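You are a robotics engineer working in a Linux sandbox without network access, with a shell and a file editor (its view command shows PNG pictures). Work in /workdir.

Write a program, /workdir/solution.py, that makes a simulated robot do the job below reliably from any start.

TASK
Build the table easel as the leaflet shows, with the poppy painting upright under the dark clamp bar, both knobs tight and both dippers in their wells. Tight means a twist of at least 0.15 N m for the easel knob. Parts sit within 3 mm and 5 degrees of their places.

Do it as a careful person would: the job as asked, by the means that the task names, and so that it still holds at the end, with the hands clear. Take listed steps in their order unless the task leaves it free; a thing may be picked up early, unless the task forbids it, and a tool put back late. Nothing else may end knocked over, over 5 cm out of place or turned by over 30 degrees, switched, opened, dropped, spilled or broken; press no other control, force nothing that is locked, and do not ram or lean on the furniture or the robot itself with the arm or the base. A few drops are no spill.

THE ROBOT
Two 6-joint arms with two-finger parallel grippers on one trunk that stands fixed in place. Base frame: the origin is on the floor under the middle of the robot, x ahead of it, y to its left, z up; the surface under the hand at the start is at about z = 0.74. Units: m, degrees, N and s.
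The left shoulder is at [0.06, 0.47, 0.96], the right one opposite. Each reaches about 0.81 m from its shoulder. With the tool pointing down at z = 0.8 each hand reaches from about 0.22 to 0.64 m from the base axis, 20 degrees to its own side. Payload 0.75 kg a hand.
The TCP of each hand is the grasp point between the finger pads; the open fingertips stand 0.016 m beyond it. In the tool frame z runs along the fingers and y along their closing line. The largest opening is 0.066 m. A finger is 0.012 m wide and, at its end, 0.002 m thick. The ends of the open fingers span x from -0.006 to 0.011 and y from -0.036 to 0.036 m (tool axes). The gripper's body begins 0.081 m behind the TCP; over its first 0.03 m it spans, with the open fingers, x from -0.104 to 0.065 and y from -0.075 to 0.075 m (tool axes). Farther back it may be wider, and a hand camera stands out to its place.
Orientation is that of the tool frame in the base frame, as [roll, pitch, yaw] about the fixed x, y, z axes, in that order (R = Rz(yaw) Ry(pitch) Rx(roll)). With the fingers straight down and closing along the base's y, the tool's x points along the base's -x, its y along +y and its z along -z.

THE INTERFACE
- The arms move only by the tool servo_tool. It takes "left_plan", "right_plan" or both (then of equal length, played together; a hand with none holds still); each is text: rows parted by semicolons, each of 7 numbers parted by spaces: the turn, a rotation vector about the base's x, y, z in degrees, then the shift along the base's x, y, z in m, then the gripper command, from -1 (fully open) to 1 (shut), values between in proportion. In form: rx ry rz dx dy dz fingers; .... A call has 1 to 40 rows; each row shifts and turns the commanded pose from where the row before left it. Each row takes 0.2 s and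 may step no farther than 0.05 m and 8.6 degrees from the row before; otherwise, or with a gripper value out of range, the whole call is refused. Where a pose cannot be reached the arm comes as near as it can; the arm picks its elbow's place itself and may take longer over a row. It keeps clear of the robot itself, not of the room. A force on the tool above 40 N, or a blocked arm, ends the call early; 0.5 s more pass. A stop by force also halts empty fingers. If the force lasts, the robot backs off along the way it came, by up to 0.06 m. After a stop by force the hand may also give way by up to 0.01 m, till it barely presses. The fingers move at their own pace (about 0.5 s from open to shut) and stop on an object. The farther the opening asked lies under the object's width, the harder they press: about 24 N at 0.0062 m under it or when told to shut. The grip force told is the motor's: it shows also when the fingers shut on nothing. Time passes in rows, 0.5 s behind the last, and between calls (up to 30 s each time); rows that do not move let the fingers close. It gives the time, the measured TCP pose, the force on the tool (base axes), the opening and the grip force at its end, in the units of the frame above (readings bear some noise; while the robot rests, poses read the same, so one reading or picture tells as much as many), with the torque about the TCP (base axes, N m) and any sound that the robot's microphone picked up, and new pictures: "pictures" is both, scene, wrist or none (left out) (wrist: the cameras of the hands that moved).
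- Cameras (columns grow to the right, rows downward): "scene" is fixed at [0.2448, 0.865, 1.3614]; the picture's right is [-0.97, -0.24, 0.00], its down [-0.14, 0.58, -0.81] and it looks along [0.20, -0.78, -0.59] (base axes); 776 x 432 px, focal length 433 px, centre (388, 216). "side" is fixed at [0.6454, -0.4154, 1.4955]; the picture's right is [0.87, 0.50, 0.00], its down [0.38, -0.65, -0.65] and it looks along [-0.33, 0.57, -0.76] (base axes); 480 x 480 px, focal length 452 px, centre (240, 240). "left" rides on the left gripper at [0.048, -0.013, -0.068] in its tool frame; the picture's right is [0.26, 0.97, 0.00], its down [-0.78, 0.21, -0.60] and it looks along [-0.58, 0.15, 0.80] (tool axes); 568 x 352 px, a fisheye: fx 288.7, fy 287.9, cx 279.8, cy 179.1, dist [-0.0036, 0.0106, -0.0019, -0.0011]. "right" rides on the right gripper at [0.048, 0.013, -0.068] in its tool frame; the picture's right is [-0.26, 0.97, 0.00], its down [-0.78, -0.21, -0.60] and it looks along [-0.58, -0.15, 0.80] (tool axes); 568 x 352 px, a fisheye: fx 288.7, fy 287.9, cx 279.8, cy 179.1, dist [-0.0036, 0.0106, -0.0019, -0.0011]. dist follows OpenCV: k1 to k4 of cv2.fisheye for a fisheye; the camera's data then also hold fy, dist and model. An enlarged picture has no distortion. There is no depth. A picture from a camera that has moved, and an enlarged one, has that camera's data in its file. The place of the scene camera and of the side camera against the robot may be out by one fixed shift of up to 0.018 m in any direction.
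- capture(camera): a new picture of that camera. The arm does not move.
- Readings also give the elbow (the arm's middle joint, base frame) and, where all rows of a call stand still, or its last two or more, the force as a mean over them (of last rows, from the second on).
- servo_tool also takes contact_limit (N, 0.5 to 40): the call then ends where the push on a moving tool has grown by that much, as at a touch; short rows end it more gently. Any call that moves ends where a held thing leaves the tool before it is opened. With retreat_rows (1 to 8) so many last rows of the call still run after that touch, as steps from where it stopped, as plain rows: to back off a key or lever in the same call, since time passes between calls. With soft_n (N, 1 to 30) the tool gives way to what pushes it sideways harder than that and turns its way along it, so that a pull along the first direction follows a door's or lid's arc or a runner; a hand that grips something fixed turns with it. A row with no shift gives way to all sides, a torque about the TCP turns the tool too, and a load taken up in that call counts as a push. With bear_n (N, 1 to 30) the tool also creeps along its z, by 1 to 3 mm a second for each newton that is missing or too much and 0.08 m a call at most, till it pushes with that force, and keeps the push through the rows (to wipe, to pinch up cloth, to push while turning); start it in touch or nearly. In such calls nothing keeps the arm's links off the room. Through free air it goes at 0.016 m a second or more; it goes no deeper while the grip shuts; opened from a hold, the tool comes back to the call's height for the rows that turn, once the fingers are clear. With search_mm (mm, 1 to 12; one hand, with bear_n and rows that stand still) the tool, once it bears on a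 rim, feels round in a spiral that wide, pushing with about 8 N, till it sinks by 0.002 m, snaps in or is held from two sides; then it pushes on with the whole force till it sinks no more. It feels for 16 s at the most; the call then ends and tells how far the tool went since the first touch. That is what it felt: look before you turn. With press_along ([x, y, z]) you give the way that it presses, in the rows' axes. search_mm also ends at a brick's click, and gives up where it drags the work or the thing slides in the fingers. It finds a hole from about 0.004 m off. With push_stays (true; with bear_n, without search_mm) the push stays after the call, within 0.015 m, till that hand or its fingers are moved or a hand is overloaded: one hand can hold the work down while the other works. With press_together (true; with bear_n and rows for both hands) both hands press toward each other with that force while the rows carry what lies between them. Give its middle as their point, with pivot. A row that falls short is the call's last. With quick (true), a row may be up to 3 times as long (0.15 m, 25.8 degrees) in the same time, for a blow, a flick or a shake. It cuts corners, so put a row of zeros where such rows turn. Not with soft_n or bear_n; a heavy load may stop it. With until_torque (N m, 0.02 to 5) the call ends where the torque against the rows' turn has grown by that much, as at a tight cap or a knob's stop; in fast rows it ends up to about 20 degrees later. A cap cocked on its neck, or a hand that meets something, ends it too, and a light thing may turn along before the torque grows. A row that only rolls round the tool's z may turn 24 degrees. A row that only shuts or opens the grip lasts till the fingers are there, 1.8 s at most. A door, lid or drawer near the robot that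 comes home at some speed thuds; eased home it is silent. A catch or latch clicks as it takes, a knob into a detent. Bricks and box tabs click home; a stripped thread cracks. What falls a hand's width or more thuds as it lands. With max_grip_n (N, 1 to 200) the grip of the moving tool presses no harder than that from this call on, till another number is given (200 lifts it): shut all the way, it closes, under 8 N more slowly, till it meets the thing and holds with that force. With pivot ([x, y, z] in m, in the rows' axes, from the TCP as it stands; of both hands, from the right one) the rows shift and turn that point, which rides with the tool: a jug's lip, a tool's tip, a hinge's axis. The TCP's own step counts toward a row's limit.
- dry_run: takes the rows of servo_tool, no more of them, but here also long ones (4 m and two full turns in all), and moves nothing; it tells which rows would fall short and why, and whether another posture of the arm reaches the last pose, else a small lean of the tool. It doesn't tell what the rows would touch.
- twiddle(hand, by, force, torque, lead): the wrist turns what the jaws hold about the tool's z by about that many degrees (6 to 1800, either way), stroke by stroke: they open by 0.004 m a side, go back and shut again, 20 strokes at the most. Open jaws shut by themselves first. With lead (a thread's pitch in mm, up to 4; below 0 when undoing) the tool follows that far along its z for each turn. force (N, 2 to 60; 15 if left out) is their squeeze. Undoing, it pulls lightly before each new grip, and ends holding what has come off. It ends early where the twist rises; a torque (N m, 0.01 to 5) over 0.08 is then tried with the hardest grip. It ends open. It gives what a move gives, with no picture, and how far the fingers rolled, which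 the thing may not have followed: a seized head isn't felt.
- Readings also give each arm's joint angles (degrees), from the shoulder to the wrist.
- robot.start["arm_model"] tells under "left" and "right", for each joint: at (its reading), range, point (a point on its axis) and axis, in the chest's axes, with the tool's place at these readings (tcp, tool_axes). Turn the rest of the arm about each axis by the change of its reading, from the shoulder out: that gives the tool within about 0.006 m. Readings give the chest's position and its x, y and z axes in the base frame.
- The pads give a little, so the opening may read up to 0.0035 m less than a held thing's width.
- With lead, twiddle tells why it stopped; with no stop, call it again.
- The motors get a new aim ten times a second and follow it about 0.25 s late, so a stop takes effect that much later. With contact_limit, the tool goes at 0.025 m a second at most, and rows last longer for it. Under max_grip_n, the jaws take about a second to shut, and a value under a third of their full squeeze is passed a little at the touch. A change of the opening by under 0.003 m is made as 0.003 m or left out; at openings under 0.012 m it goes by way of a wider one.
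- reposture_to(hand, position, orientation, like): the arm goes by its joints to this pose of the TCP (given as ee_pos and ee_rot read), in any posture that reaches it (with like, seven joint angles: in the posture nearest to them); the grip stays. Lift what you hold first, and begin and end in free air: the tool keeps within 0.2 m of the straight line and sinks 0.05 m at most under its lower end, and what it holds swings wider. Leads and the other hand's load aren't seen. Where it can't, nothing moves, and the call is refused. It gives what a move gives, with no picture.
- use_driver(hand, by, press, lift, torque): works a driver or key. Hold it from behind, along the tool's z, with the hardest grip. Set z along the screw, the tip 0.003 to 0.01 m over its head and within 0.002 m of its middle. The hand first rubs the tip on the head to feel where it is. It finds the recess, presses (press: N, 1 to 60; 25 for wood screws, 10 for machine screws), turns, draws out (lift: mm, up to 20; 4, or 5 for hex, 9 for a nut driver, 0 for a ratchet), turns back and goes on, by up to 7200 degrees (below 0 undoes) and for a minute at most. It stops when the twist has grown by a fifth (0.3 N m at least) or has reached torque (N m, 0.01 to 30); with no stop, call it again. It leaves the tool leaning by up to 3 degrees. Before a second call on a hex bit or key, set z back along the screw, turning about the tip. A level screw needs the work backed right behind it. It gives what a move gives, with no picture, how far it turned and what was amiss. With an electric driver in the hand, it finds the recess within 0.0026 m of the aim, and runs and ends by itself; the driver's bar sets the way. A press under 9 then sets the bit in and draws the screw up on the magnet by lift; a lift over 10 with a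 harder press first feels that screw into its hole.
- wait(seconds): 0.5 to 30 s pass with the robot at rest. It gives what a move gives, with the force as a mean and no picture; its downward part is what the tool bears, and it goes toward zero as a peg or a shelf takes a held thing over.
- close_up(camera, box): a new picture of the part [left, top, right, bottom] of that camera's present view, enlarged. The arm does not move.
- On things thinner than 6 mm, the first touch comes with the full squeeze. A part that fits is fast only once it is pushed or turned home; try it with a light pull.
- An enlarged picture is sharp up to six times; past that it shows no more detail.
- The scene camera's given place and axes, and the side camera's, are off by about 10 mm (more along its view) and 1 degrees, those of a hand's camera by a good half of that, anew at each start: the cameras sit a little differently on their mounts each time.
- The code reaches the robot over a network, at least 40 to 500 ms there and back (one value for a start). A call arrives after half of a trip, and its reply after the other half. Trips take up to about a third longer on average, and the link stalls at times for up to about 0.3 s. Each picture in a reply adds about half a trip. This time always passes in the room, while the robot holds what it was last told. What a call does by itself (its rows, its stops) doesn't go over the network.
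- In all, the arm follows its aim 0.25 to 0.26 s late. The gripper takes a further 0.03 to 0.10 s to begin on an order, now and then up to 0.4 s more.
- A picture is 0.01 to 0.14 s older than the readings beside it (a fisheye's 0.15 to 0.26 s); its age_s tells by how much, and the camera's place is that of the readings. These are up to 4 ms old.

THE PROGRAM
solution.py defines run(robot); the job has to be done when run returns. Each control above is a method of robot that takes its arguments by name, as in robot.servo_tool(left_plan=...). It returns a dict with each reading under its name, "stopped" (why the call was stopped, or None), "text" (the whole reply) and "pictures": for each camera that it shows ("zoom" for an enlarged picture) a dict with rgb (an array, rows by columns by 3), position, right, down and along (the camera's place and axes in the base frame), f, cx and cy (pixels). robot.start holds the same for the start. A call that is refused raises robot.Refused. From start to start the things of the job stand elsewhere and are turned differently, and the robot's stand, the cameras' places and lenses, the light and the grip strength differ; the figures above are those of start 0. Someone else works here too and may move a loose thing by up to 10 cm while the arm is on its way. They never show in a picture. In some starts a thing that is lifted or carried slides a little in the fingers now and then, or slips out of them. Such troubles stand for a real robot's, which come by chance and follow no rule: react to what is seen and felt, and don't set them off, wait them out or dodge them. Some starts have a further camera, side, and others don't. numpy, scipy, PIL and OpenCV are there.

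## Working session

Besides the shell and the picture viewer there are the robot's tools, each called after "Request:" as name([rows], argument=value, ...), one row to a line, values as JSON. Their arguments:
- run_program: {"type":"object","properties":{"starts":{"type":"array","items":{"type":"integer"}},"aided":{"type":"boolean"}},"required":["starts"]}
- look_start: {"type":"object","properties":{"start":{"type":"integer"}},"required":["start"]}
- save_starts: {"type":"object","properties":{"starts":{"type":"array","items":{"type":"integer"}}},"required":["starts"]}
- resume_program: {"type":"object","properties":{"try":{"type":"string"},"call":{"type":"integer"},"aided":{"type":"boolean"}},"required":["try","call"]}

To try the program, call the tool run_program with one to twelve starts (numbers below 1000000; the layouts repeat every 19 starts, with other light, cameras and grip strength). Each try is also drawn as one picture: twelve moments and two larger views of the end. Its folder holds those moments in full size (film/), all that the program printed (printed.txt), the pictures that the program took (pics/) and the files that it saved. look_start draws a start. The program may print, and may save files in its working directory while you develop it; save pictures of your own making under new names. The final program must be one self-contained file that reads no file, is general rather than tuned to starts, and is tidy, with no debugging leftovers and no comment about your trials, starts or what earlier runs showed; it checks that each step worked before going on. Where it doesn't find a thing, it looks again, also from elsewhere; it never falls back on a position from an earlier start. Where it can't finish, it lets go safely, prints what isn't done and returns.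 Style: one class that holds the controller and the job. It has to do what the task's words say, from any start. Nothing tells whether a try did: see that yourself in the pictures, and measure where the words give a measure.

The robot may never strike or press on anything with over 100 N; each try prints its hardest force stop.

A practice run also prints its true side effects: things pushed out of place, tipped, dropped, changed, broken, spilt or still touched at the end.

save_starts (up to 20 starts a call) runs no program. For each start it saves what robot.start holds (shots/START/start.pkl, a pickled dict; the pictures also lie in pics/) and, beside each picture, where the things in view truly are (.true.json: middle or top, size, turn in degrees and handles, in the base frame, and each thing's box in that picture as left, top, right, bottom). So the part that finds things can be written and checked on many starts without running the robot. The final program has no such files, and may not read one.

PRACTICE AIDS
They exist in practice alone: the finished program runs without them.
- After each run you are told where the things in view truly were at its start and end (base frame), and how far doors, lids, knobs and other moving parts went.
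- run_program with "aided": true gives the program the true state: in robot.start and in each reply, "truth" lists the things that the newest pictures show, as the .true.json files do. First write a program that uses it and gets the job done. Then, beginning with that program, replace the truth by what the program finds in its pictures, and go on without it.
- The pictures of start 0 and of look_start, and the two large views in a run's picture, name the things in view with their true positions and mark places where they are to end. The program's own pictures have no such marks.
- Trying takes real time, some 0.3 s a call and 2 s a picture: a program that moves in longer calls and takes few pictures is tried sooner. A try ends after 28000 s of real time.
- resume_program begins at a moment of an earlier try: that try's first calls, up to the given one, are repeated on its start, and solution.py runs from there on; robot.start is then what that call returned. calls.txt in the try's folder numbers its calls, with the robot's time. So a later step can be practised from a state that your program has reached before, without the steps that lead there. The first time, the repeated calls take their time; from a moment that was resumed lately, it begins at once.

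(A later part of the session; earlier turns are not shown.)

View /workdir/view/a.png

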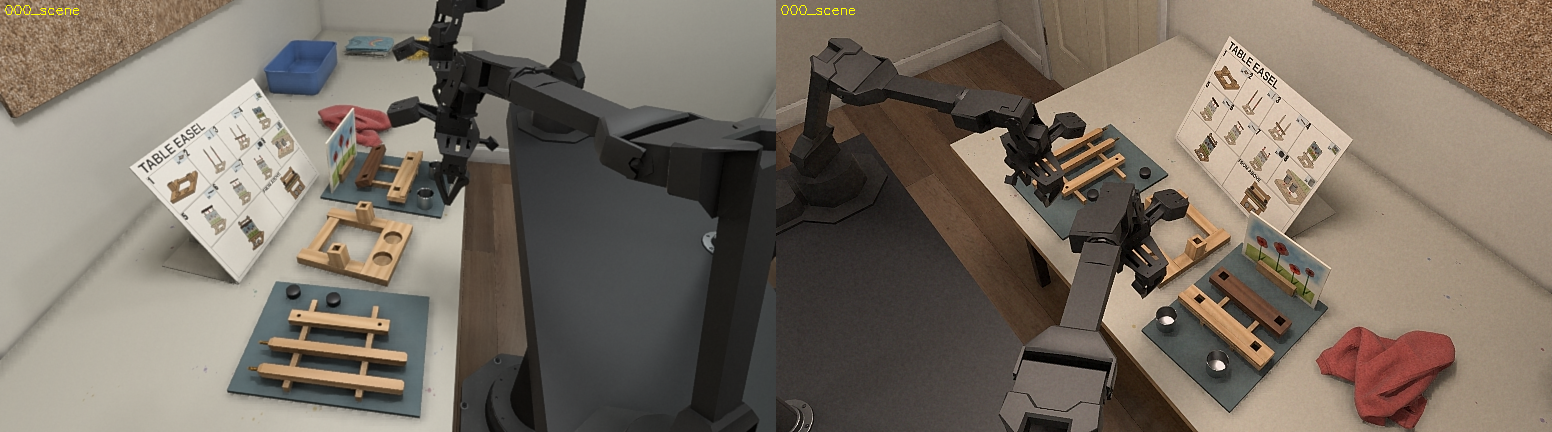

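```bash
cd /workdir; ls; wc -l src/*.py; cat solution.py; cat dev/logged.py
```

```text
dev
old
pics
runs
shots
solution.py
src
start0
tools
view
   167 src/10_geometry.py
   178 src/20_shapes.py
   207 src/30_vision.py
    67 src/35_parts.py
    52 src/40_head.py
   181 src/50_belief.py
    60 src/55_looking.py
   138 src/57_finding.py
   176 src/60_motion.py
   222 src/65_planning.py
   113 src/67_survey.py
   172 src/70_handling.py
   218 src/80_fitting.py
   149 src/90_job.py
  2100 total
import sys; sys.path.insert(0,'/workdir/dev')
from logged import *
def run(robot):
    Logged(robot).go()
from aid import *
import traceback
class Logged(Debug):
    def say(s,*a): print('[%d]'%s.robot.n,*a,flush=True)
    record=None
    def view(s,camera,picture):
        if s.record is not None: s.record.append((camera,picture,{k:v for k,v in s.reply.items() if k not in('pictures','truth')}))
        return super().view(camera,picture)
    def survey(s):
        s.record=[]; super().survey()
        pickle.dump(dict(start=s.robot.start,views=s.record),open('views.pk','wb')); s.record=None
        s.say('things',' | '.join('%s %.0f %.0f %.0f %.0f'%(n,*apply(s.place(n),MODELS[s.frames[n].kind].middle),heading(s.place(n)[:3,2 if 'post' in n else 0])) for n in s.things()),'LOST',s.lost)
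    def seek(s,views,name,kind):
        f=super().seek(views,name,kind); s.found=f; return f
    def relocate(s,views,name):
        r=super().relocate(views,name); f=s.found
        if r: s.say('   found',name,'%.2f'%f.score,'askew'*f.askew,np.round(apply(f.T,MODELS[s.frames[name].kind].middle)),'up',np.round(f.T[2,:3],2),'yaw %.0f'%heading(f.T[:3,2 if 'post' in name else 0]),len(views))
        return r
    def register(s,view,names):
        r=super().register(view,names)
        if not r: s.say('   unregistered',view.camera,view.n)
        return r
    def search(s,views,names):
        s.say('search',names if len(names)<12 else 'all'); super().search(views,names); s.say('searched; lost',s.lost)
    def choose_site(s):
        s.rehearsing=True; s.merits=[]; t=time.process_time(); r=super().choose_site(); s.rehearsing=False
        s.say('site',r[:2,3].round(),'%.0f'%heading(r[:3,0]),np.round(s.merits,1).tolist(),'cpu %.0f'%(time.process_time()-t)); return r
    rehearsing=False
    def rehearse(s,site,to_beat):
        r=super().rehearse(site,to_beat); s.merits.append(r); return r
    def pick_up(s,plan):
        s.say('pick',plan.name,plan.hand,'skew',plan.skew,'merit %.2f'%plan.merit,plan.grip[:3,3].round(),plan.grip[:3,2])
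        return super().pick_up(plan)
    def close_on(s,plan):
        off=untwist(s.relative(plan.name,plan.hand)@plan.grip); super().close_on(plan); s.grip=plan.grip; a=s.arms[plan.hand]; s.say('  closed',off.round(1),untwist(s.relative(plan.name,plan.hand)@plan.grip).round(1),'%.1f'%a.opening,'marks',a.marks and len(a.marks.uv))
    def relabel(s,name,twin):
        super().relabel(name,twin); s.grip=inverse(twin)@s.grip
    def check_load(s,hand,*a):
        s.how=''; super().check_load(hand,*a); n=s.arms[hand].load; s.say('  load',s.how or 'kept',untwist(s.relative(n,hand)@s.grip).round(1),'blur %.1f'%s.blur(n,hand),'%.1f'%s.arms[hand].opening)
    how=''
    def track_load(s,hand,*a):
        n=s.arms[hand].load; T=s.frames[n].T; r=super().track_load(hand,*a); s.how+='lost' if not r else '' if s.frames[n].T is T else 'MOVED'; return r
    def measure_load(s,hand,view): s.how+='meas'; super().measure_load(hand,view)
    def come_down(s,hand,name,seat):
        n=s.robot.n; super().come_down(hand,name,seat); s.say('      came',s.robot.n-n,s.error_at(name,seat@shift(z=PARTS[s.frames[name].kind].entry+3.5)).round(1))
    def on_stud(s,hand,name,seat):
        e=s.error_at(name,seat).round(1); r=super().on_stud(hand,name,seat); s.say('  on stud',r,e,s.error_at(name,seat).round(1)); return r
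    def glide(s,hand,goal,*a,**k):
        n=s.robot.n; r=super().glide(hand,goal,*a,**k)
        if n==s.robot.n: s.say('      glide refused',hand,step_between(s.place(hand),goal))
        return r
    def travel(s,hand,goal):
        r=super().travel(hand,goal)
        if not r: s.say('      no travel',hand,s.joints(hand).round(),goal.round(),s.room(hand,np.array([s.joints(hand),goal])).round())
        return r
    def trace(s,name,felt,free):
        if len(felt)>1 or not felt or len(free)<4: s.say('   stroke',s.turned[name],np.round(felt,2).tolist(),'%.2f'%np.median(free),[round(a.opening,1) for a in s.arms.values()])
    def plan_strokes(s,name,seat):
        p=super().plan_strokes(name,seat)
        if not s.rehearsing and p: s.say('  strokes',p.hand,p.stroke,'lean %.0f'%np.degrees(np.arccos(-p.grip[2,2])),'%.2f'%p.merit,s.turned[name])
        return p
    def hand_over(s,giver,plan): s.say('handover',giver,plan.grip[:3,3].round(),plan.grip[:3,2]); return super().hand_over(giver,plan)
    def set_down(s,hand,place): s.say('set down',place[:3,3].round(),'%.0f'%heading(place[:3,0])); return super().set_down(hand,place)
    def refit(s,name,seat): s.say('refit',name); return super().refit(name,seat)
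    def inspect(s,hand,name,*a,**k):
        r=super().inspect(hand,name,*a,**k); s.say('  inspect',r,sd(s.doubt(name,HOSTS[s.frames[name].kind]))); return r
    def slide(s,hand,name,seat,height,*a):
        super().slide(hand,name,seat,height,*a); s.say('      slid %.0f'%height,s.error_at(name,seat@shift(z=height)).round(1),s.reply[hand+'_force'])
    def lower(s,hand,name,seat):
        try: return super().lower(hand,name,seat)
        finally: s.say('  lowered',s.error_at(name,seat).round(1),s.reply[hand+'_force'])
    def check_seated(s,name,seat):
        r=super().check_seated(name,seat); s.say('  seated',r,untwist(inverse(seat)@s.frames[name].T).round(1)); return r
    def go(s,first=0,last=99):
        try:
            for i,(what,step,args) in enumerate(s.steps()):
                if first<=i<=last:
                    s.say('STEP',i,what); ok=s.persist(step,*args,attempts=s.attempts); s.checkpoint('s%d'%i)
                    if not ok: print('NOT DONE',what); break
            else: print('ALL DONE')
            for h in HANDS: s.persist(s.clear,h,attempts=2)
        except Exception: traceback.print_exc(file=sys.stdout)
        s.flush()
        print('\n'*700)
    attempts=4
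```

```bash
cd /workdir; cat src/90_job.py
```

```text
    # ------------------------------------------------------------ the steps

    def tidy(self, name):
        """Stands a small part that lies askew, or where the easel is to be built, upright on a board."""
        part = PARTS[self.frames[name].kind]
        room = self.room_for('left', self.runs(part.poses), part.widths + GAP, FLOOR)
        puts = dict.fromkeys(HANDS, self.merit(1, room) - part.costs)
        require(name not in self.lost, f'the {name} was not found')
        for _ in range(3):
            if self.frames[name].parent == 'table':
                T = inverse(self.bench()) @ self.place(name)
                stray = T[2, 2] < .97 or T[2, 3] < BOARD_TOP / 2 and abs(T[0, 3]) < 150
                plan = stray and self.plan_detour(self.ways_to_take([name], puts)[1], self.plan_relay, 0, puts)
                if not plan:
                    return
                self.pick_up(plan)
            hand = self.frames[name].parent
            relay = self.plan_relay(hand, name, self.relative(hand, name), self.arms[hand].width, puts)
            require(relay, f'there is no place to stand the {name}')
            self.set_down(hand, relay.place)

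    def sites(self):
        """Poses for the base between the boards, as near to the robot as the table allows."""
        front = np.concatenate([self.solids(board) for board in BOARDS])[..., 0].min()
        ahead, aside, yaw = grid([-25, 15, 60], np.arange(-45, 46, 15), np.arange(0, 360, 15))
        sites = shift(0, self.bench()[1, 3] + aside, self.place('table')[2, 3]) @ turn(Z, yaw)
        sites = shift(front + ahead - carried(sites, MODELS['base'].solids)[..., 0].min((1, 2))) @ sites
        return sites[self.vacant(sites)]

    def vacant(self, sites):
        return clearance(carried(sites @ shift(z=12), MODELS['base'].solids), self.scenery(['base'])) > 9

    def order(self):
        """The seats in the leaflet's order. Of a pair, the one farther from the hand that is likely to come is first."""
        for kind, seats in SEATS.items():
            away = (self.place('base') @ seats)[:, :3, 3] - SHOULDER['right' if kind == 'dipper' else 'left'][:3, 3]
            yield from ((kind, seats[index]) for index in np.argsort(-np.linalg.norm(away, axis=1)))

    def rehearse(self, site, to_beat):
        """Plans the whole build with the base at a site, on a copy of the belief, and gives its merit."""
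        real, total = (self.frames, self.covariance), 0.
        self.frames, self.covariance = {name: Record(**vars(frame)) for name, frame in real[0].items()}, real[1].copy()
        self.add('base', 'table', inverse(self.place('table')) @ site, NUDGED)
        for kind, seat in self.order():
            names = self.named(kind, ['table'])
            plan = self.plan_fetch(names, site @ seat)
            name, total = (plan.name, total + plan.merit - 3) if plan else (names[0], total - 20)
            self.seat_part(name, seat)
            if kind == 'knob':
                strokes = self.plan_strokes(name, site @ seat)
                total += min(strokes.merit + .5, 0) if strokes else -20
            if total < to_beat:
                break
        self.frames, self.covariance = real
        return total

    def plan_carrying(self, site):
        """How the base is best taken up to be stood at a site, or None."""
        part, fixed = PARTS['base'], self.scenery(['base'])
        merits = np.array([self.rate_taking(hand, 'base')[0, 0] - part.costs
                           + self.rate(hand, self.runs(site @ part.poses, LIFT * Z), part.widths + GAP, fixed) for hand in HANDS])
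        k, g = np.unravel_index(np.argmax(merits), merits.shape)
        if merits[k, g] > -np.inf and self.vacant(site[None])[0]:
            return Record(name='base', hand=HANDS[k], skew=0, grip=part.poses[g], width=part.widths[g], merit=merits[k, g])

    def choose_site(self):
        """Where the arms can work on the easel best. More sites are tried while none allows every step."""
        sites, tried = self.sites(), []
        best, chosen = self.rehearse(self.place('base'), -60) + 1, self.place('base')
        for site in sites[np.argsort(-self.rate_sites(sites))]:
            if len(tried) < (14 if best > -18 else 40) and all(np.linalg.norm(step_between(site, other)) > 20 for other in tried):
                carrying = self.plan_carrying(site)
                if carrying:
                    tried.append(site)
                    merit = self.rehearse(site, best) + (carrying.merit - 3) / 3
                    best, chosen = (merit, site) if merit > best else (best, chosen)
        return chosen

    def place_base(self):
        """Stands the base at the best site."""
        def arrived():
            return np.all(np.abs(untwist(inverse(self.site) @ self.place('base'))) < [4, 4, 5, 15, 15, 8])

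        require(not self.lost, f'not found: {", ".join(self.lost)}')
        if not self.named('base', HANDS):
            if self.site is None or not arrived() and not self.plan_carrying(self.site):
                self.site = self.choose_site()
            if arrived():
                return
            self.pick_up(self.plan_carrying(self.site))
        self.set_down(self.frames['base'].parent, self.site)
        require(arrived(), 'the base does not stand at its site')

    def fit(self, kind, seat):
        """Puts a part into one of its seats, going on from wherever an earlier attempt has left it."""
        name = next((name for name in self.named(kind, ['base', 'mast']) if np.linalg.norm(self.error_at(name, seat)[3:5]) < 30), None)
        if name is None:
            hand, name = self.bring(kind, seat)
            self.insert(hand, name, seat)
        if kind == 'knob':
            self.tighten(name, seat)
        if not self.check_seated(name, seat):
            if kind != 'knob':
                self.refit(name, seat)
            require(False, f'the {name} did not sit right')

    def clear(self, hand):
        """Lays down whatever the hand still holds, as flat as the grip allows, and parks the hand."""
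        arm = self.arms[hand]
        if arm.load:
            lying = turn(X, 90) if arm.load == 'painting' else LOOKS[self.frames[arm.load].kind].rests[0]
            for slant in (0, 15, 30, 45, 60):
                tilts = turn(X, slant) @ turn(Z, AROUND) @ lying
                places, eases = self.plan_standing(hand, arm.load, self.relative(hand, arm.load), arm.width, tilts, 2000)
                if len(places):
                    break
            require(len(places), f'there is no free place for the {arm.load}')
            self.set_down(hand, places[np.argmax(eases)])
        require(self.park(hand), f'the {hand} arm found no clear way back')

    def persist(self, step, *arguments, attempts=8):
        """Tries a step till it works, and looks the table over after each setback."""
        for attempt in range(attempts):
            try:
                if attempt and step not in (self.survey, self.clear):
                    self.review()
                step(*arguments)
                return True
            except (RuntimeError, self.robot.Refused) as setback:
                print('Setback:', setback)
        return False

    def steps(self):
        yield 'finding the parts', self.survey, ()
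        for name in SOUGHT[-4:]:
            yield f'clearing the {name} away', self.tidy, (name,)
        yield 'standing the base', self.place_base, ()
        for kind, seat in list(self.order()):
            yield f'fitting the {kind}', self.fit, (kind, seat)

    def build(self):
        undone = next((what for what, step, arguments in self.steps() if not self.persist(step, *arguments)), None)
        for hand in HANDS:
            self.persist(self.clear, hand, attempts=3)
        print(f'Not done: {undone}, and the steps after it.' if undone else 'The easel is built.')


def run(robot):
    EaselBuilder(robot).build()
```

```bash
cd /workdir; cat src/65_planning.py src/35_parts.py src/40_head.py
```

```text
    # ------------------------------------------------------------ planning grips

    def scenery(self, but=()):
        """Everything but the arms, their loads and the named things."""
        return self.obstacles([*but, *(name for hand in HANDS for name in self.own_frames(hand))])

    def reach_for(self, hand, tools):
        """How easily the arm makes each run of tool poses (first axis): at most 1, and 0 if it can't."""
        q, margin = self.postures(hand, tools)
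        return np.sqrt(np.clip(np.minimum(margin.min(0), 70 - np.abs(np.diff(q, axis=0)).max((0, -1))) / 40, 0, 1))

    def room_for(self, hand, tools, openings, fixed, wanted=True):
        """How freely the open gripper passes through each run of tool poses: at most 1, and 0 if it can't."""
        room, openings = np.zeros(tools.shape[1:-2]), np.minimum(openings, FULL_OPENING)
        for opening in np.unique(openings):
            chosen = np.broadcast_to(wanted & (openings == opening), room.shape).copy()
            room[chosen] = 1
            for run in tools:
                if chosen.any():
                    gaps = clearance(carried(run[chosen], self.hand_solids(hand, opening)), fixed, 7.)
                    room[chosen] = np.clip((gaps - 1.5) / 5.5, 0, room[chosen])
                    chosen &= room > 0
        return room

    @staticmethod
    def runs(tools, *lifts):
        """The poses that the tool passes as it comes to each of these, and as it moves on by each lift."""
        return np.array([tools @ shift(z=-BACK_OFF), tools @ shift(z=-BACK_OFF / 2), tools, *(shift(*lift) @ tools for lift in lifts)])

    def seat_runs(self, kind, seat, grips):
        part = PARTS[kind]
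        return self.runs(seat @ part.twins[:, None] @ grips, *np.outer([.25, .6, 1], (part.entry + HOVER) * seat[:3, 2]))

    @staticmethod
    def merit(reach, room):
        return np.where((reach > 0) & (room > 0), reach + room / 2, -np.inf)

    def rate(self, hand, tools, openings, fixed):
        """The merit of each run of tool poses: at most 1.5, and minus infinity if it can't be made."""
        reach = self.reach_for(hand, tools)
        room = self.room_for(hand, tools, openings, fixed, reach > 0)
        if room.any():
            forearms = self.arm_solids(hand, self.postures(hand, tools[::2, room > 0])[0])[:, :, -1].swapaxes(0, 1)
            room[room > 0] *= ramp(clearance(forearms, fixed), 10, 30)
        return self.merit(reach, room)

    def rate_taking(self, hand, name, gone=(), place=None):
        """The merit of each skew, twin and grip for taking a thing up. Ways that were tried before count less."""
        kind, place = self.frames[name].kind, self.place(name) if place is None else place
        part, fixed = PARTS[kind], np.r_[self.scenery([name, *gone]), carried(place, MODELS[kind].solids)]
        tools = place @ part.twins[:, None] @ part.poses
        worn = sum(.6 * np.exp(-np.linalg.norm(tails(tools) - tail, axis=-1) / 50) for tail in self.tried[name, hand])
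        return np.array([self.rate(hand, self.runs(tools @ skewed(skew), LIFT * Z), part.widths + GAP + abs(skew) / 3, fixed)
                         - abs(skew) / 40 - worn for skew in part.skews])

    def strokes(self, hand, name, seat, grips):
        """How far the hand can turn a knob on its stud clockwise, starting from each twin with each grip."""
        part = PARTS['knob']
        tools = seat @ part.twins[:, None] @ grips
        q = self.postures(hand, tools)[0]
        usable = self.rate(hand, np.array([tools, shift(*THREAD_RISE * seat[:3, 2]) @ tools]), part.widths[0] + GAP, self.scenery([name])) > .9
        linked = usable & np.roll(usable, 1, 0) & (np.abs(q - np.roll(q, 1, 0)).max(-1) < 45)
        return AROUND[1] * np.cumprod([np.roll(linked, k, 0) for k in range(14)], 0).sum(0)

    def plan_strokes(self, name, seat):
        """The hand, the grip and the angles with which a knob is best screwed down."""
        part, plans = PARTS['knob'], []
        for hand in HANDS:
            strokes = self.strokes(hand, name, seat, part.poses)
            middles = (AROUND[:, None] - strokes // 2) // AROUND[1] % len(AROUND)
            entries = self.rate(hand, self.runs(seat @ part.twins[:, None] @ part.poses), part.widths + GAP, self.scenery([name]))
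            merit = np.take_along_axis(entries, middles, 0) / 3 - 2 * part.costs - 150 / np.maximum(strokes, 1)
            twin, grip = np.unravel_index(np.argmax(merit), merit.shape)
            plans.append(Record(hand=hand, grip=part.twins[twin] @ part.poses[grip], stroke=strokes[twin, grip], merit=merit[twin, grip],
                                middle=-((AROUND[twin] - AROUND[middles[twin, grip]]) % 360)))
        best = max(plans, key=lambda plan: plan.merit)
        return best if best.merit > -9 else None

    def rate_seating(self, hand, name, seat, grips, widths):
        """The merit of each twin and grip for bringing a thing down into a seat, given in the world."""
        kind = self.frames[name].kind
        merit = self.rate(hand, self.seat_runs(kind, seat, grips), widths + GAP, self.scenery([name]))
        if kind == 'knob':
            strokes = self.strokes(hand, name, seat, grips)
            return np.where(strokes >= FIRST_STROKE, merit - 40 / np.maximum(strokes, 1), -np.inf)
        return merit

    def rate_grips(self, hand, name, seat):
        part = PARTS[self.frames[name].kind]
        return self.rate_seating(hand, name, seat, part.poses, part.widths).max(0) - part.costs

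    def rate_sites(self, sites):
        """The merit of building the rest with the base at each of these poses."""
        built = np.r_[MODELS['base'].solids, FLOOR]
        total, gone = np.zeros(len(sites)), []
        for kind, seats in SEATS.items():
            part, names, merits = PARTS[kind], self.named(kind, ['table']), []
            takes = [{hand: self.rate_taking(hand, name, gone).max((0, 1)) for hand in HANDS} for name in names]
            bodies = carried(seats, MODELS[kind].solids)
            for k, seat in enumerate(seats):
                tools, puts = self.seat_runs(kind, seat, part.poses), {}
                for hand in HANDS:
                    room = self.room_for(hand, tools, part.widths + GAP, np.concatenate([built, *np.delete(bodies, k, 0)]))
                    reach = np.zeros((len(sites),) + room.shape)
                    reach[:, room > 0] = [self.reach_for(hand, site @ tools[[0, 2, -1]][:, room > 0]) for site in sites]
                    puts[hand] = np.sort(self.merit(reach, room), 1)[:, -6 if kind == 'knob' else -1] - part.costs
                merits.append([np.max([np.maximum(np.minimum(puts[hand], take[hand] + .3), puts[hand] - HANDOVER_COST * (
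                    1 if len(part.twins) < 6 and take[OTHER[hand]].max() > -np.inf else 2.5)).max(1) for hand in HANDS], 0) for take in takes])
            merits = np.maximum(merits, -10)
            total += np.maximum(np.trace(merits), np.trace(merits[::-1]))
            built, gone = np.concatenate([built, *bodies]), gone + names
        return total

    def plan_handover(self, giver, name, grip, width, wanted):
        """Where the giver should hold out a thing and how the other hand should take it, best first.
        Wanted is the merit of each grip for what the taker has to do next."""
        taker, part, body = OTHER[giver], PARTS[self.frames[name].kind], MODELS[self.frames[name].kind].solids
        tools = self.runs(part.twins[:, None] @ part.poses)
        giving = np.concatenate([body, *carried(self.runs(grip), self.hand_solids(giver, min(width + GAP, FULL_OPENING)))])
        room = self.room_for(taker, tools, part.widths + GAP, giving, wanted > -np.inf)
        twins, grips = np.nonzero(room > .6)
        count, fixed = 1500, self.scenery([name])
        tilts = self.random.uniform(0, 45, count) * self.random.integers(0, 2, count)
        places = (shift(*self.random.uniform([230, -260, 850], [540, 260, 1150], (count, 3)).T) @ turn(Z, self.random.uniform(0, 360, count))
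                  @ turn(X, tilts) @ turn(Z, self.random.uniform(0, 360, count)) @ shift(*-body.mean((0, 1))))
        usable = np.flatnonzero(self.reach_for(giver, self.runs(places @ grip)) > .6)
        usable = usable[clearance(np.concatenate([carried(places[usable], giving), self.arm_solids(
            giver, self.postures(giver, places[usable] @ grip)[0])[:, 1:]], 1), fixed) > 25]
        if not len(usable) or not len(grips):
            return
        reach = self.reach_for(taker, places[usable, None] @ tools[::2, None, twins, grips])
        merit = np.where(reach > .6, reach / 2 + wanted[grips] - tilts[usable, None] / 90, -np.inf)
        for _ in range(40):
            m, g = np.unravel_index(np.argmax(merit), merit.shape)
            if merit[m, g] == -np.inf:
                return
            place, run = places[usable[m]], places[usable[m]] @ tools[:, twins[g], grips[g]]
            arms = self.arm_solids(taker, self.postures(taker, run)[0])[:, 1:], self.arm_solids(giver, self.postures(giver, place @ grip)[0])
            hands = carried(run, self.hand_solids(taker, FULL_OPENING)), carried(place, giving)
            if min(clearance(hands[0], np.r_[fixed, arms[1]]).min(), clearance(arms[0], np.r_[fixed, arms[1], hands[1]]).min()) > 20:
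                yield Record(name=name, hand=taker, skew=0, grip=tools[2, twins[g], grips[g]], width=part.widths[grips[g]],
                             place=place, merit=merit[m, g])
                merit[:, g] = -np.inf
            merit[m] = -np.inf

    def plan_passing(self, giver, name, grip, width, puts):
        """The next handover on the way to a grip that can seat the thing: to the other hand, or there and back."""
        taker, part = OTHER[giver], PARTS[self.frames[name].kind]
        plan = next(self.plan_handover(giver, name, grip, width, puts[taker]), None)
        if plan is None and puts[giver].max() > -np.inf:
            outward = np.linalg.norm(tails(part.poses) - tails(grip), axis=1) / 150 - part.costs
            for there in islice(self.plan_handover(giver, name, grip, width, outward), 6):
                back = next(self.plan_handover(taker, name, there.grip, there.width, puts[giver]), None)
                if back:
                    there.merit = back.merit - HANDOVER_COST
                    return there
        return plan

    def plan_standing(self, hand, name, grip, width, tilts, count=400):
        """Free poses in which the hand can leave a thing, and their merits. Best is a board, far from other parts."""
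        body, fixed = MODELS[self.frames[name].kind], self.scenery([name])
        stances = tilts[self.random.integers(len(tilts), size=count)] @ shift(*-body.middle)
        x, y, yaw = self.random.uniform([-1, -1, 0], [1, 1, 360], (count, 3)).T
        stances = shift(z=-carried(stances, body.solids)[..., 2].min((1, 2))) @ turn(Z, yaw) @ stances
        places = np.concatenate([self.place(board) @ shift(100 * x, 135 * y, BOARD_TOP) @ stances for board in BOARDS]
                                + [self.bench() @ shift(150 * x, 135 * y) @ stances])
        places = places[clearance(carried(shift(z=12) @ places, body.solids), fixed) > 9]
        eases = self.rate(hand, self.runs(places @ grip, LIFT * Z), width + GAP, fixed)
        places, eases = places[eases > .3], eases[eases > .3]
        parts = np.concatenate([self.solids(other) for other in self.things() if other != name and other not in BOARDS])
        aside = np.abs(apply(inverse(self.bench()), places[:, :3, 3])[:, 0])
        return places, eases + clearance(carried(places, body.solids), parts, 50.) / 50 + ramp(aside, 140, 200) - 2

    def plan_relay(self, giver, name, grip, width, puts):
        """Where to stand a thing so that it can be taken anew with a grip that can seat it."""
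        kind = self.frames[name].kind
        part, rests, relays = PARTS[kind], LOOKS[kind].rests[:None if kind == 'knob' else 1], []
        places, eases = self.plan_standing(giver, name, grip, width, np.concatenate(rests[:, None] @ part.twins))
        if kind == 'painting' or not len(places):
            return None
        eases += places[:, 2, :3] @ rests[0, 2, :3] - 1
        places, eases = places[np.argsort(-eases)[:80]], -np.sort(-eases)[:80]
        tools = self.runs(places[:, None, None] @ part.twins[::len(part.twins) // 12 + 1, None] @ part.poses)[::2]
        hopes = eases + np.max([(self.merit(self.reach_for(hand, tools), 1) + puts[hand]).max((1, 2)) for hand in HANDS], 0)
        for k in np.argsort(-hopes)[:6]:
            again = max((self.rate_taking(hand, name, place=places[k]) + puts[hand]).max() for hand in HANDS)
            relays.append(Record(place=places[k], merit=again + eases[k] - 2))
        best = max(relays, key=lambda relay: relay.merit)
        return best if best.merit > -np.inf else None

    def ways_to_take(self, names, puts):
        """The best way to take one of the things straight to its goal, and some easy ways that are unlike each other."""
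        part, ways, unlike = PARTS[self.frames[names[0]].kind], [], []
        for name, hand in product(names, HANDS):
            takes = self.rate_taking(hand, name) + self.random.uniform(0, .1, len(part.costs))
            for g in np.flatnonzero(takes.max((0, 1)) > -np.inf):
                skew, twin = np.unravel_index(np.argmax(takes[..., g]), takes.shape[:2])
                ways.append(Record(name=name, hand=hand, skew=part.skews[skew], grip=part.twins[twin] @ part.poses[g], width=part.widths[g],
                                   ease=takes[skew, twin, g] - part.costs[g] / 2, merit=takes[skew, twin, g] + puts[hand][g]))
        best = max(ways, key=lambda way: way.merit, default=None)
        while ways and len(unlike) < 8:
            gaps = [min([200] + [np.linalg.norm(tails(way.grip) - tails(other.grip)) for other in unlike]) for way in ways]
            unlike.append(ways.pop(np.argmax([way.ease + gap / 200 for way, gap in zip(ways, gaps)])))
        return best, unlike

    def plan_detour(self, ways, detour, cost, puts):
        """The best of some ways to take a thing, where its grip has to be changed on the way, or None."""
        plans = [(way, detour(way.hand, way.name, way.grip, way.width, puts)) for way in ways]
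        return max((Record(**{**vars(way), 'merit': way.ease + plan.merit - .5 - cost}) for way, plan in plans if plan),
                   key=lambda way: way.merit, default=None)

    def plan_fetch(self, names, seat):
        """Which of the things to take for a seat, with which hand and how."""
        puts = {hand: self.rate_grips(hand, names[0], seat) for hand in HANDS}
        best, ways = self.ways_to_take(names, puts)
        if best is None or max(merits.max() for merits in puts.values()) == -np.inf:
            return None
        for detour, cost, count in ((self.plan_passing, HANDOVER_COST, 8), (self.plan_relay, RELAY_COST, 4)):
            if best.merit < 3 - 2 * cost:
                best = max(best, self.plan_detour(ways[:count], detour, cost, puts) or best, key=lambda way: way.merit)
        return best if best.merit > -np.inf else None

# ---------------------------------------------------------------- how each part is held and where it goes

def pinches(width, cost, x=0., y=0., z=0., facing=(0, 180), tilt=0., depth=12.):
    """Tool poses in a part's frame, for all combinations of the values. The fingertips reach depth past the
    point and close along the y axis, turned by facing about z; the tool leans by tilt about the closing line."""
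    x, y, z, facing, tilt, depth = grid(*map(np.atleast_1d, (x, y, z, facing, tilt, depth)))
    poses = shift(x, y, z) @ turn(Z, facing) @ turn(Y, tilt) @ turn(X, 180) @ shift(-3, 0, depth - 16)
    return Record(poses=poses, widths=np.full(len(x), float(width)), costs=cost(Record(x=x, y=y, z=z, tilt=abs(tilt))) + 0 * x)


def part(*grips, twins=(0,), entry=0., engaged=25., presses=(3, 6, 9), skews=(0,)):
    """Twins are the turns about z that leave a part the same. Entry is the height over its seat at which it starts to
    go in; from engaged on it may be let go. Presses are the depths aimed for below the seat to get it home.
    Skews are the angles by which the fingers may be out of square with it."""
    return Record(**{key: np.concatenate([getattr(g, key) for g in grips]) for key in ('poses', 'widths', 'costs')},
                  twins=turn(Z, twins), entry=entry, engaged=engaged, presses=presses, skews=skews)


def skewed(degrees):
    return shift(z=10) @ turn(X, degrees) @ shift(z=-10)


def tails(tools):
    """A point behind each tool pose, by which grips are told apart."""
    return tools[..., :3, 3] - 100 * tools[..., :3, 2]


AROUND = np.arange(24) * 15
LEANS = np.arange(-60, 61, 10)
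STUD_START = POST_LENGTH - SOCKET_DEPTH
STUD_END = STUD_TIP - SOCKET_DEPTH
CLAMP_LEVEL = LEDGE_THICKNESS + PAINTING_HEIGHT

PARTS = {
    'base': part(pinches(32, lambda g: g.tilt / 100, x=[-POST_X, POST_X], y=-24, z=14, facing=[90, 270], tilt=LEANS, depth=8),
                 pinches(60.8, lambda g: g.tilt / 100, y=-74.6, z=14, tilt=LEANS, depth=8)),
    'post': part(pinches(16, lambda g: abs(g.z - 125) / 100, z=[100, 125, 150, 175], facing=0,
                         tilt=[sign * t for sign in (1, -1) for t in range(40, 121, 10)], depth=10),
                 twins=(0, 90, 180, 270), entry=SOCKET_DEPTH),
    'ledge': part(pinches(46.2, lambda g: abs(g.x) / 200, x=[-102, -92, -50, -25, 0, 25, 50, 92, 102], y=-6.9, z=8, tilt=LEANS, depth=8),
                  entry=STUD_END),
    'painting': part(pinches(4, lambda g: abs(g.x) / 150, x=np.arange(-45, 46, 15), z=140, tilt=LEANS, depth=10),
                     *(pinches(4, lambda g: .4, x=96 * side, z=[65, 90, 115], facing=facing, depth=7,
                               tilt=np.arange(30, 111, 10) * side * (1 if facing == 0 else -1))
                       for side, facing in product((1, -1), (0, 180))),
                     entry=10, engaged=5, presses=(2,), skews=(0, -10, 10, -18, 18, -26, 26)),
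    'clamp bar': part(pinches(40.2, lambda g: abs(g.x) / 200 + (g.z - 11) / 20, x=np.arange(-84, 85, 21), y=-3.9, z=[11, 17], tilt=LEANS, depth=8),
                      entry=STUD_END - CLAMP_LEVEL, skews=(0, -10, 10, -20, 20)),
    'head rail': part(pinches(24, lambda g: abs(g.x) / 200, x=np.arange(-80, 81, 20), z=8, facing=0, tilt=LEANS, depth=6),
                      twins=(0, 180), entry=STUD_END - STUD_START, engaged=14),
    'knob': part(pinches(27.6, lambda g: g.tilt / 80, z=15, facing=0, tilt=LEANS[2:-2], depth=11.5),
                 pinches(27.6, lambda g: .8, z=12, facing=0, tilt=[-90, -70, -50, -45, -40, 40, 45, 50, 70, 90], depth=6.5),
                 twins=AROUND, entry=STUD_END - STUD_START - HEAD_THICKNESS),
    'dipper': part(pinches(40, lambda g: g.tilt / 100, z=30, facing=0, tilt=LEANS, depth=9), twins=AROUND, entry=12, engaged=7, presses=(3, 6)),
}
SEATS = {
    'post': MAST @ shift([POST_X, -POST_X], 0, -SOCKET_DEPTH),
    'ledge': MAST[None],
    'painting': MAST @ shift(0, [-11.5], LEDGE_THICKNESS),
    'clamp bar': MAST @ shift(z=[CLAMP_LEVEL]),
    'head rail': MAST @ shift(z=[STUD_START]),
    'knob': MAST @ shift([POST_X, -POST_X], 0, STUD_START + HEAD_THICKNESS),
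    'dipper': WELLS,
}
HOSTS = {kind: 'base' if kind in ('post', 'dipper') else 'mast' for kind in SEATS}


# ---------------------------------------------------------------- the job

VIEW_NOISE = spread(.05, .1)
DRIFT = spread(.12, .4)
FITS = .6
MAST_PLAY = spread([.6, .4, .4], .2, MAST[:3, 3])
GRIP_POINT = (3, 0, 8)
SLIDE = spread([.7, 4, .7], [4, .2, 4], GRIP_POINT)
NUDGED, SHOVED = spread([0, 0, .8], [2, 2, 0]), spread([0, 0, 4], [10, 10, 0])
BACK_OFF, LIFT, HOVER, GAP = 50., 45., 18., 10.
TOLERANCE = np.array([5, 5, 5, 3, 3, 3])
HANDOVER_COST, RELAY_COST = 1.3, 2.5
THREAD_RISE, THREAD_TURN, FIRST_STROKE, TIGHT = 6., 2160., 105., .2
FURNITURE = np.concatenate([bulk(-300, 170, -900, 900, 0, 880).solids, bulk(170, 1100, -1200, 900, 0, TABLE_HEIGHT).solids])
FLOOR = np.array(bulk(-400, 400, -400, 400, -20, 0).solids)
LOW_AIR = np.array(bulk(170, 1100, -900, 900, 0, TABLE_HEIGHT + 180).solids)
SOUGHT = (*BOARDS, 'painting', 'ledge', 'clamp bar', 'post 1', 'post 2', 'head rail', 'dipper 1', 'dipper 2', 'knob 1', 'knob 2')


def require(condition, complaint):
    if not condition:
        raise RuntimeError(complaint)


class EaselBuilder:
    """Holds what is believed about the scene, the control of the arms and the steps of the job."""

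    def __init__(self, robot):
        self.robot = robot
        self.random = np.random.default_rng(0)
        self.frames, self.covariance = {}, np.zeros((0, 0))
        self.lost, self.turned, self.tried = set(), {}, defaultdict(list)
        self.arms, self.lenses, self.tints = {}, dict(robot.start['pictures']), {}
        self.keep_out, self.areas, self.site = FURNITURE, None, None
        self.add('table', None, shift(z=TABLE_HEIGHT), spread([.1, .1, 0], [0, 0, 2]))
        for hand in HANDS:
            start = read_pose(robot.start, hand)
            read = read_joints(robot.start, hand)
            self.arms[hand] = Record(offsets=np.zeros(6), read=read, aim=read + dead_band(hand, read)[0], load=None,
                                     marks=None, width=0., opening=FULL_OPENING, asked=FULL_OPENING)
            self.add(hand + ' shoulder', None, SHOULDER[hand], spread(.4, 5))
            self.add(hand + ' flange', hand + ' shoulder', np.eye(4), spread(1.2, 2.5))
            self.add(hand + ' drift', hand + ' flange', np.eye(4), DRIFT)
            self.add(hand, hand + ' drift', np.eye(4), spread(.3, 1), hand + ' palm')
            self.add(hand + ' camera', hand, inverse(start) @ camera_pose(self.lenses[hand]), spread(.5, 4))
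            for finger_name in ('finger+', 'finger-'):
                self.add(f'{hand} {finger_name}', hand, np.eye(4), spread(0, [0, .2, 0]), finger_name)
        self.fixed_cameras = [name for name in self.lenses if name not in HANDS]
        for name in self.fixed_cameras:
            self.add(name + ' camera', None, camera_pose(self.lenses[name]), spread(.8, [12, 12, 18]))
        self.note(robot.start)
```

```bash
cd /workdir; cat src/70_handling.py
```

```text
    # ------------------------------------------------------------ handling

    def in_hand(self, name, doubt):
        """A doubt in the frame of the hand that holds a thing, as a doubt of the thing."""
        A = adjoint(inverse(self.frames[name].T))
        return A @ doubt @ A.T

    def check_hold(self, hand):
        arm = self.arms[hand]
        if arm.load and arm.opening < max(arm.width - 8, 1):
            name, arm.load = arm.load, None
            self.add(name, 'table', shift(z=-TABLE_HEIGHT), SHOVED)
            self.lost.add(name)
            require(False, f'the {name} slipped out of the fingers')

    def mark_load(self, hand, view):
        """Notes where the load's edges show in the hand's own camera."""
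        arm = self.arms[hand]
        line, arm.marks = self.outline_in(view, arm.load), None
        if len(line.uv):
            offset, strength = edges_across(view.tones, line, 4)
            line.uv += offset[:, :1] * line.normal
            line.slopes = line.slopes @ adjoint(inverse(self.frames[arm.load].T))
            sharp = strength[:, 0] > .4
            arm.marks = Record(**{key: value[sharp] for key, value in vars(line).items()}) if sharp.sum() > 15 else None

    def track_load(self, hand, view, slack):
        """Finds the marked edges again and moves the load with them. Tells whether they were found."""
        arm, root = self.arms[hand], np.linalg.cholesky(SLIDE)
        offset, strength = edges_across(view.tones, arm.marks, 30)
        tries = np.r_[np.zeros((1, 6)), self.random.normal(size=(40, 6))]
        slide, rest, fits = pull_onto_edges(arm.marks.slopes @ root, arm.marks.scale, offset, strength, tries[0], tries, np.geomspace(1.2, .2, 9))
        still = (strength * np.exp(-.5 * (offset / np.maximum(.2 * arm.marks.scale, .8)[:, None]) ** 2)).max(1) > .2
        moved = fits.sum() > 1.05 * still.sum() + 2
        if (fits if moved else still).mean() < (.7 if moved else .5):
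            return False
        self.loosen(arm.load, self.in_hand(arm.load, root @ rest @ root.T * (2 if moved else slack ** 2)))
        if moved:
            self.frames[arm.load].T = twist(root @ slide) @ self.frames[arm.load].T
            self.mark_load(hand, view)
        return True

    def measure_load(self, hand, view):
        name = self.arms[hand].load
        self.arms[hand].marks = None
        if self.sight(hand, name, self.in_hand(name, spread([4, 20, 4], [10, 1, 10], GRIP_POINT)), view=view):
            self.mark_load(hand, view)

    def check_load(self, hand, slack=.7):
        """Looks whether the load has slid in the fingers, and if so how far."""
        arm, view = self.arms[hand], self.snap(hand)
        tracked = arm.marks and self.track_load(hand, view, slack)
        if not tracked:
            self.loosen(arm.load, self.in_hand(arm.load, SLIDE * slack ** 2))
        if not tracked or self.blur(arm.load, hand) > 8:
            self.measure_load(hand, view)

    def close_on(self, plan):
        """Shuts the fingers. They centre the thing and square it, unless they are much skewed against it;
        along the pads it stays where it was."""
        hand, name, arm, skew = plan.hand, plan.name, self.arms[plan.hand], abs(plan.skew)
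        off = untwist(self.relative(name, hand) @ plan.grip) * [0, 1, 0, 1, 0, 1]
        self.set_fingers(hand, 0)
        if not max(plan.width - 5, 1) < arm.opening < plan.width + 5 + skew / 3:
            self.set_fingers(hand, plan.width + GAP + skew / 3)
            self.back_off(hand)
            self.lost.update([] if self.frames[name].parent in HANDS else [name])
            require(False, f'the fingers missed the {name}')
        arm.load, arm.width = name, plan.width
        left = np.sign(plan.skew) * np.clip(np.arctan2(arm.opening - plan.width + 1, 16) / DEG, 0, skew)
        self.add(name, hand, twist(off) @ inverse(plan.grip @ skewed(left)), np.zeros((6, 6)))
        self.loosen(name, self.in_hand(name, spread([1.5 + min(skew / 4, 3), 2, 1.5 + skew / 8], [1.5, .5, 1.5], GRIP_POINT)))
        self.measure_load(hand, self.snap(hand))

    def release(self, hand):
        arm = self.arms[hand]
        arm.load = None
        self.set_fingers(hand, arm.width + GAP)

    def back_off(self, hand):
        self.glide(hand, self.place(hand) @ shift(z=-BACK_OFF), 6)

    def approach(self, hand, name, tool, opening):
        """Brings the open fingers round a thing and makes sure on the way that it still is where it was seen."""
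        planned, built_in = self.place(name), name in self.things('base')
        self.tried[name, hand].append(tails(planned @ tool))
        require(self.room(hand, self.joints(hand)[None])[0] > 25 or self.park(hand), f'the {hand} hand could not get clear')
        self.set_fingers(hand, opening)
        self.move_to(hand, planned @ tool @ shift(z=-BACK_OFF))
        for back, tolerance in ((20, [1, 1, 1, 2, 1.5, 4]), (0, [.8, .8, .8, 1.5, 1, 1.5])):
            self.loosen(name, spread([.2, .2, .5], [1, 1, .3]))
            if not self.sight(hand, name, *((SHOVED, 'base') if built_in else (spread([3, 3, 5], [8, 8, 3]),))):
                self.lost.update([] if self.frames[name].parent in HANDS else [name])
                self.glide(hand, planned @ tool @ shift(z=-BACK_OFF))
                require(False, f'the {name} is not where it was seen')
            if back and np.linalg.norm(((self.place(name) - planned) @ tool)[:3, 3]) > 10:
                self.move_to(hand, self.place(name) @ tool @ shift(z=-BACK_OFF))
            goal = self.place(name) @ tool @ shift(z=-back)
            if not self.settle(hand, hand, goal, tolerance, 5) and np.abs(step_between(goal, self.place(hand))).max() > 6:
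                self.back_off(hand)
                require(False, f'the fingers could not get round the {name}')

    def grasp(self, plan):
        self.approach(plan.hand, plan.name, plan.grip @ skewed(plan.skew), plan.width + GAP + abs(plan.skew) / 3)
        self.close_on(plan)

    def pick_up(self, plan):
        self.park(OTHER[plan.hand])
        self.grasp(plan)
        self.lift(plan.hand)

    def lift(self, hand):
        """Raises the load, and raises it further while that frees it from what is round it."""
        for rise in (LIFT, 18, 18):
            tools = shift(z=[0, rise]) @ self.place(hand)
            here, there = self.room(hand, self.postures(hand, tools)[0])
            if rise < LIFT and (here > 26 or there < here + 3):
                break
            self.glide(hand, tools[1], 4)
            self.check_load(hand)

    def hand_over(self, giver, plan):
        self.park(plan.hand)
        self.move_to(giver, plan.place @ self.relative(giver, plan.name))
        self.check_load(giver)
        self.grasp(plan)
        self.release(giver)
        self.back_off(giver)
        self.park(giver)
        self.check_load(plan.hand)

    def set_down(self, hand, place):
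        """Stands the load on the table or a board."""
        name = self.arms[hand].load
        self.park(OTHER[hand])
        self.move_to(hand, shift(z=LIFT) @ place @ self.relative(hand, name))
        self.check_load(hand)
        self.settle(hand, name, shift(z=12) @ place, [1, 1, 1, 2, 2, 3])
        self.glide(hand, shift(z=-4) @ place @ self.relative(hand, name), 3, touching=True)
        self.add(name, 'table', inverse(self.place('table')) @ place, spread(.5, 3) if name != 'base' else spread([.1, .1, 2], [3, 3, .2]))
        self.release(hand)
        self.back_off(hand)
        if not self.sight(hand, name, SHOVED):
            self.lost.add(name)
            require(False, f'the {name} does not stand where it was put')

    def bring(self, kind, seat):
        """Fetches a part, unless a hand has it already, and changes the grip till it can seat the part."""
        for _ in range(5):
            target = self.place('base') @ seat
            if not self.named(kind, HANDS):
                require(self.named(kind, ['table']), f'the {kind} was not found')
                plan = self.plan_fetch(self.named(kind, ['table']), target)
                require(plan, f'no grip can bring the {kind} to its place')
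                self.pick_up(plan)
            name = self.named(kind, HANDS)[0]
            hand = self.frames[name].parent
            grip, width = self.relative(hand, name), self.arms[hand].width
            merit = self.rate_seating(hand, name, target, grip[None], np.array([width]))
            if merit.max() > -np.inf:
                self.relabel(name, inverse(PARTS[kind].twins[np.argmax(merit)]))
                return hand, name
            puts = {either: self.rate_grips(either, name, target) for either in HANDS}
            passing = self.plan_passing(hand, name, grip, width, puts)
            if passing:
                self.hand_over(hand, passing)
            else:
                relay = self.plan_relay(hand, name, grip, width, puts)
                require(relay, f'the grip on the {name} cannot be changed for one that seats it')
                self.set_down(hand, relay.place)
        require(False, f'the {kind} never came into a grip that seats it')
```

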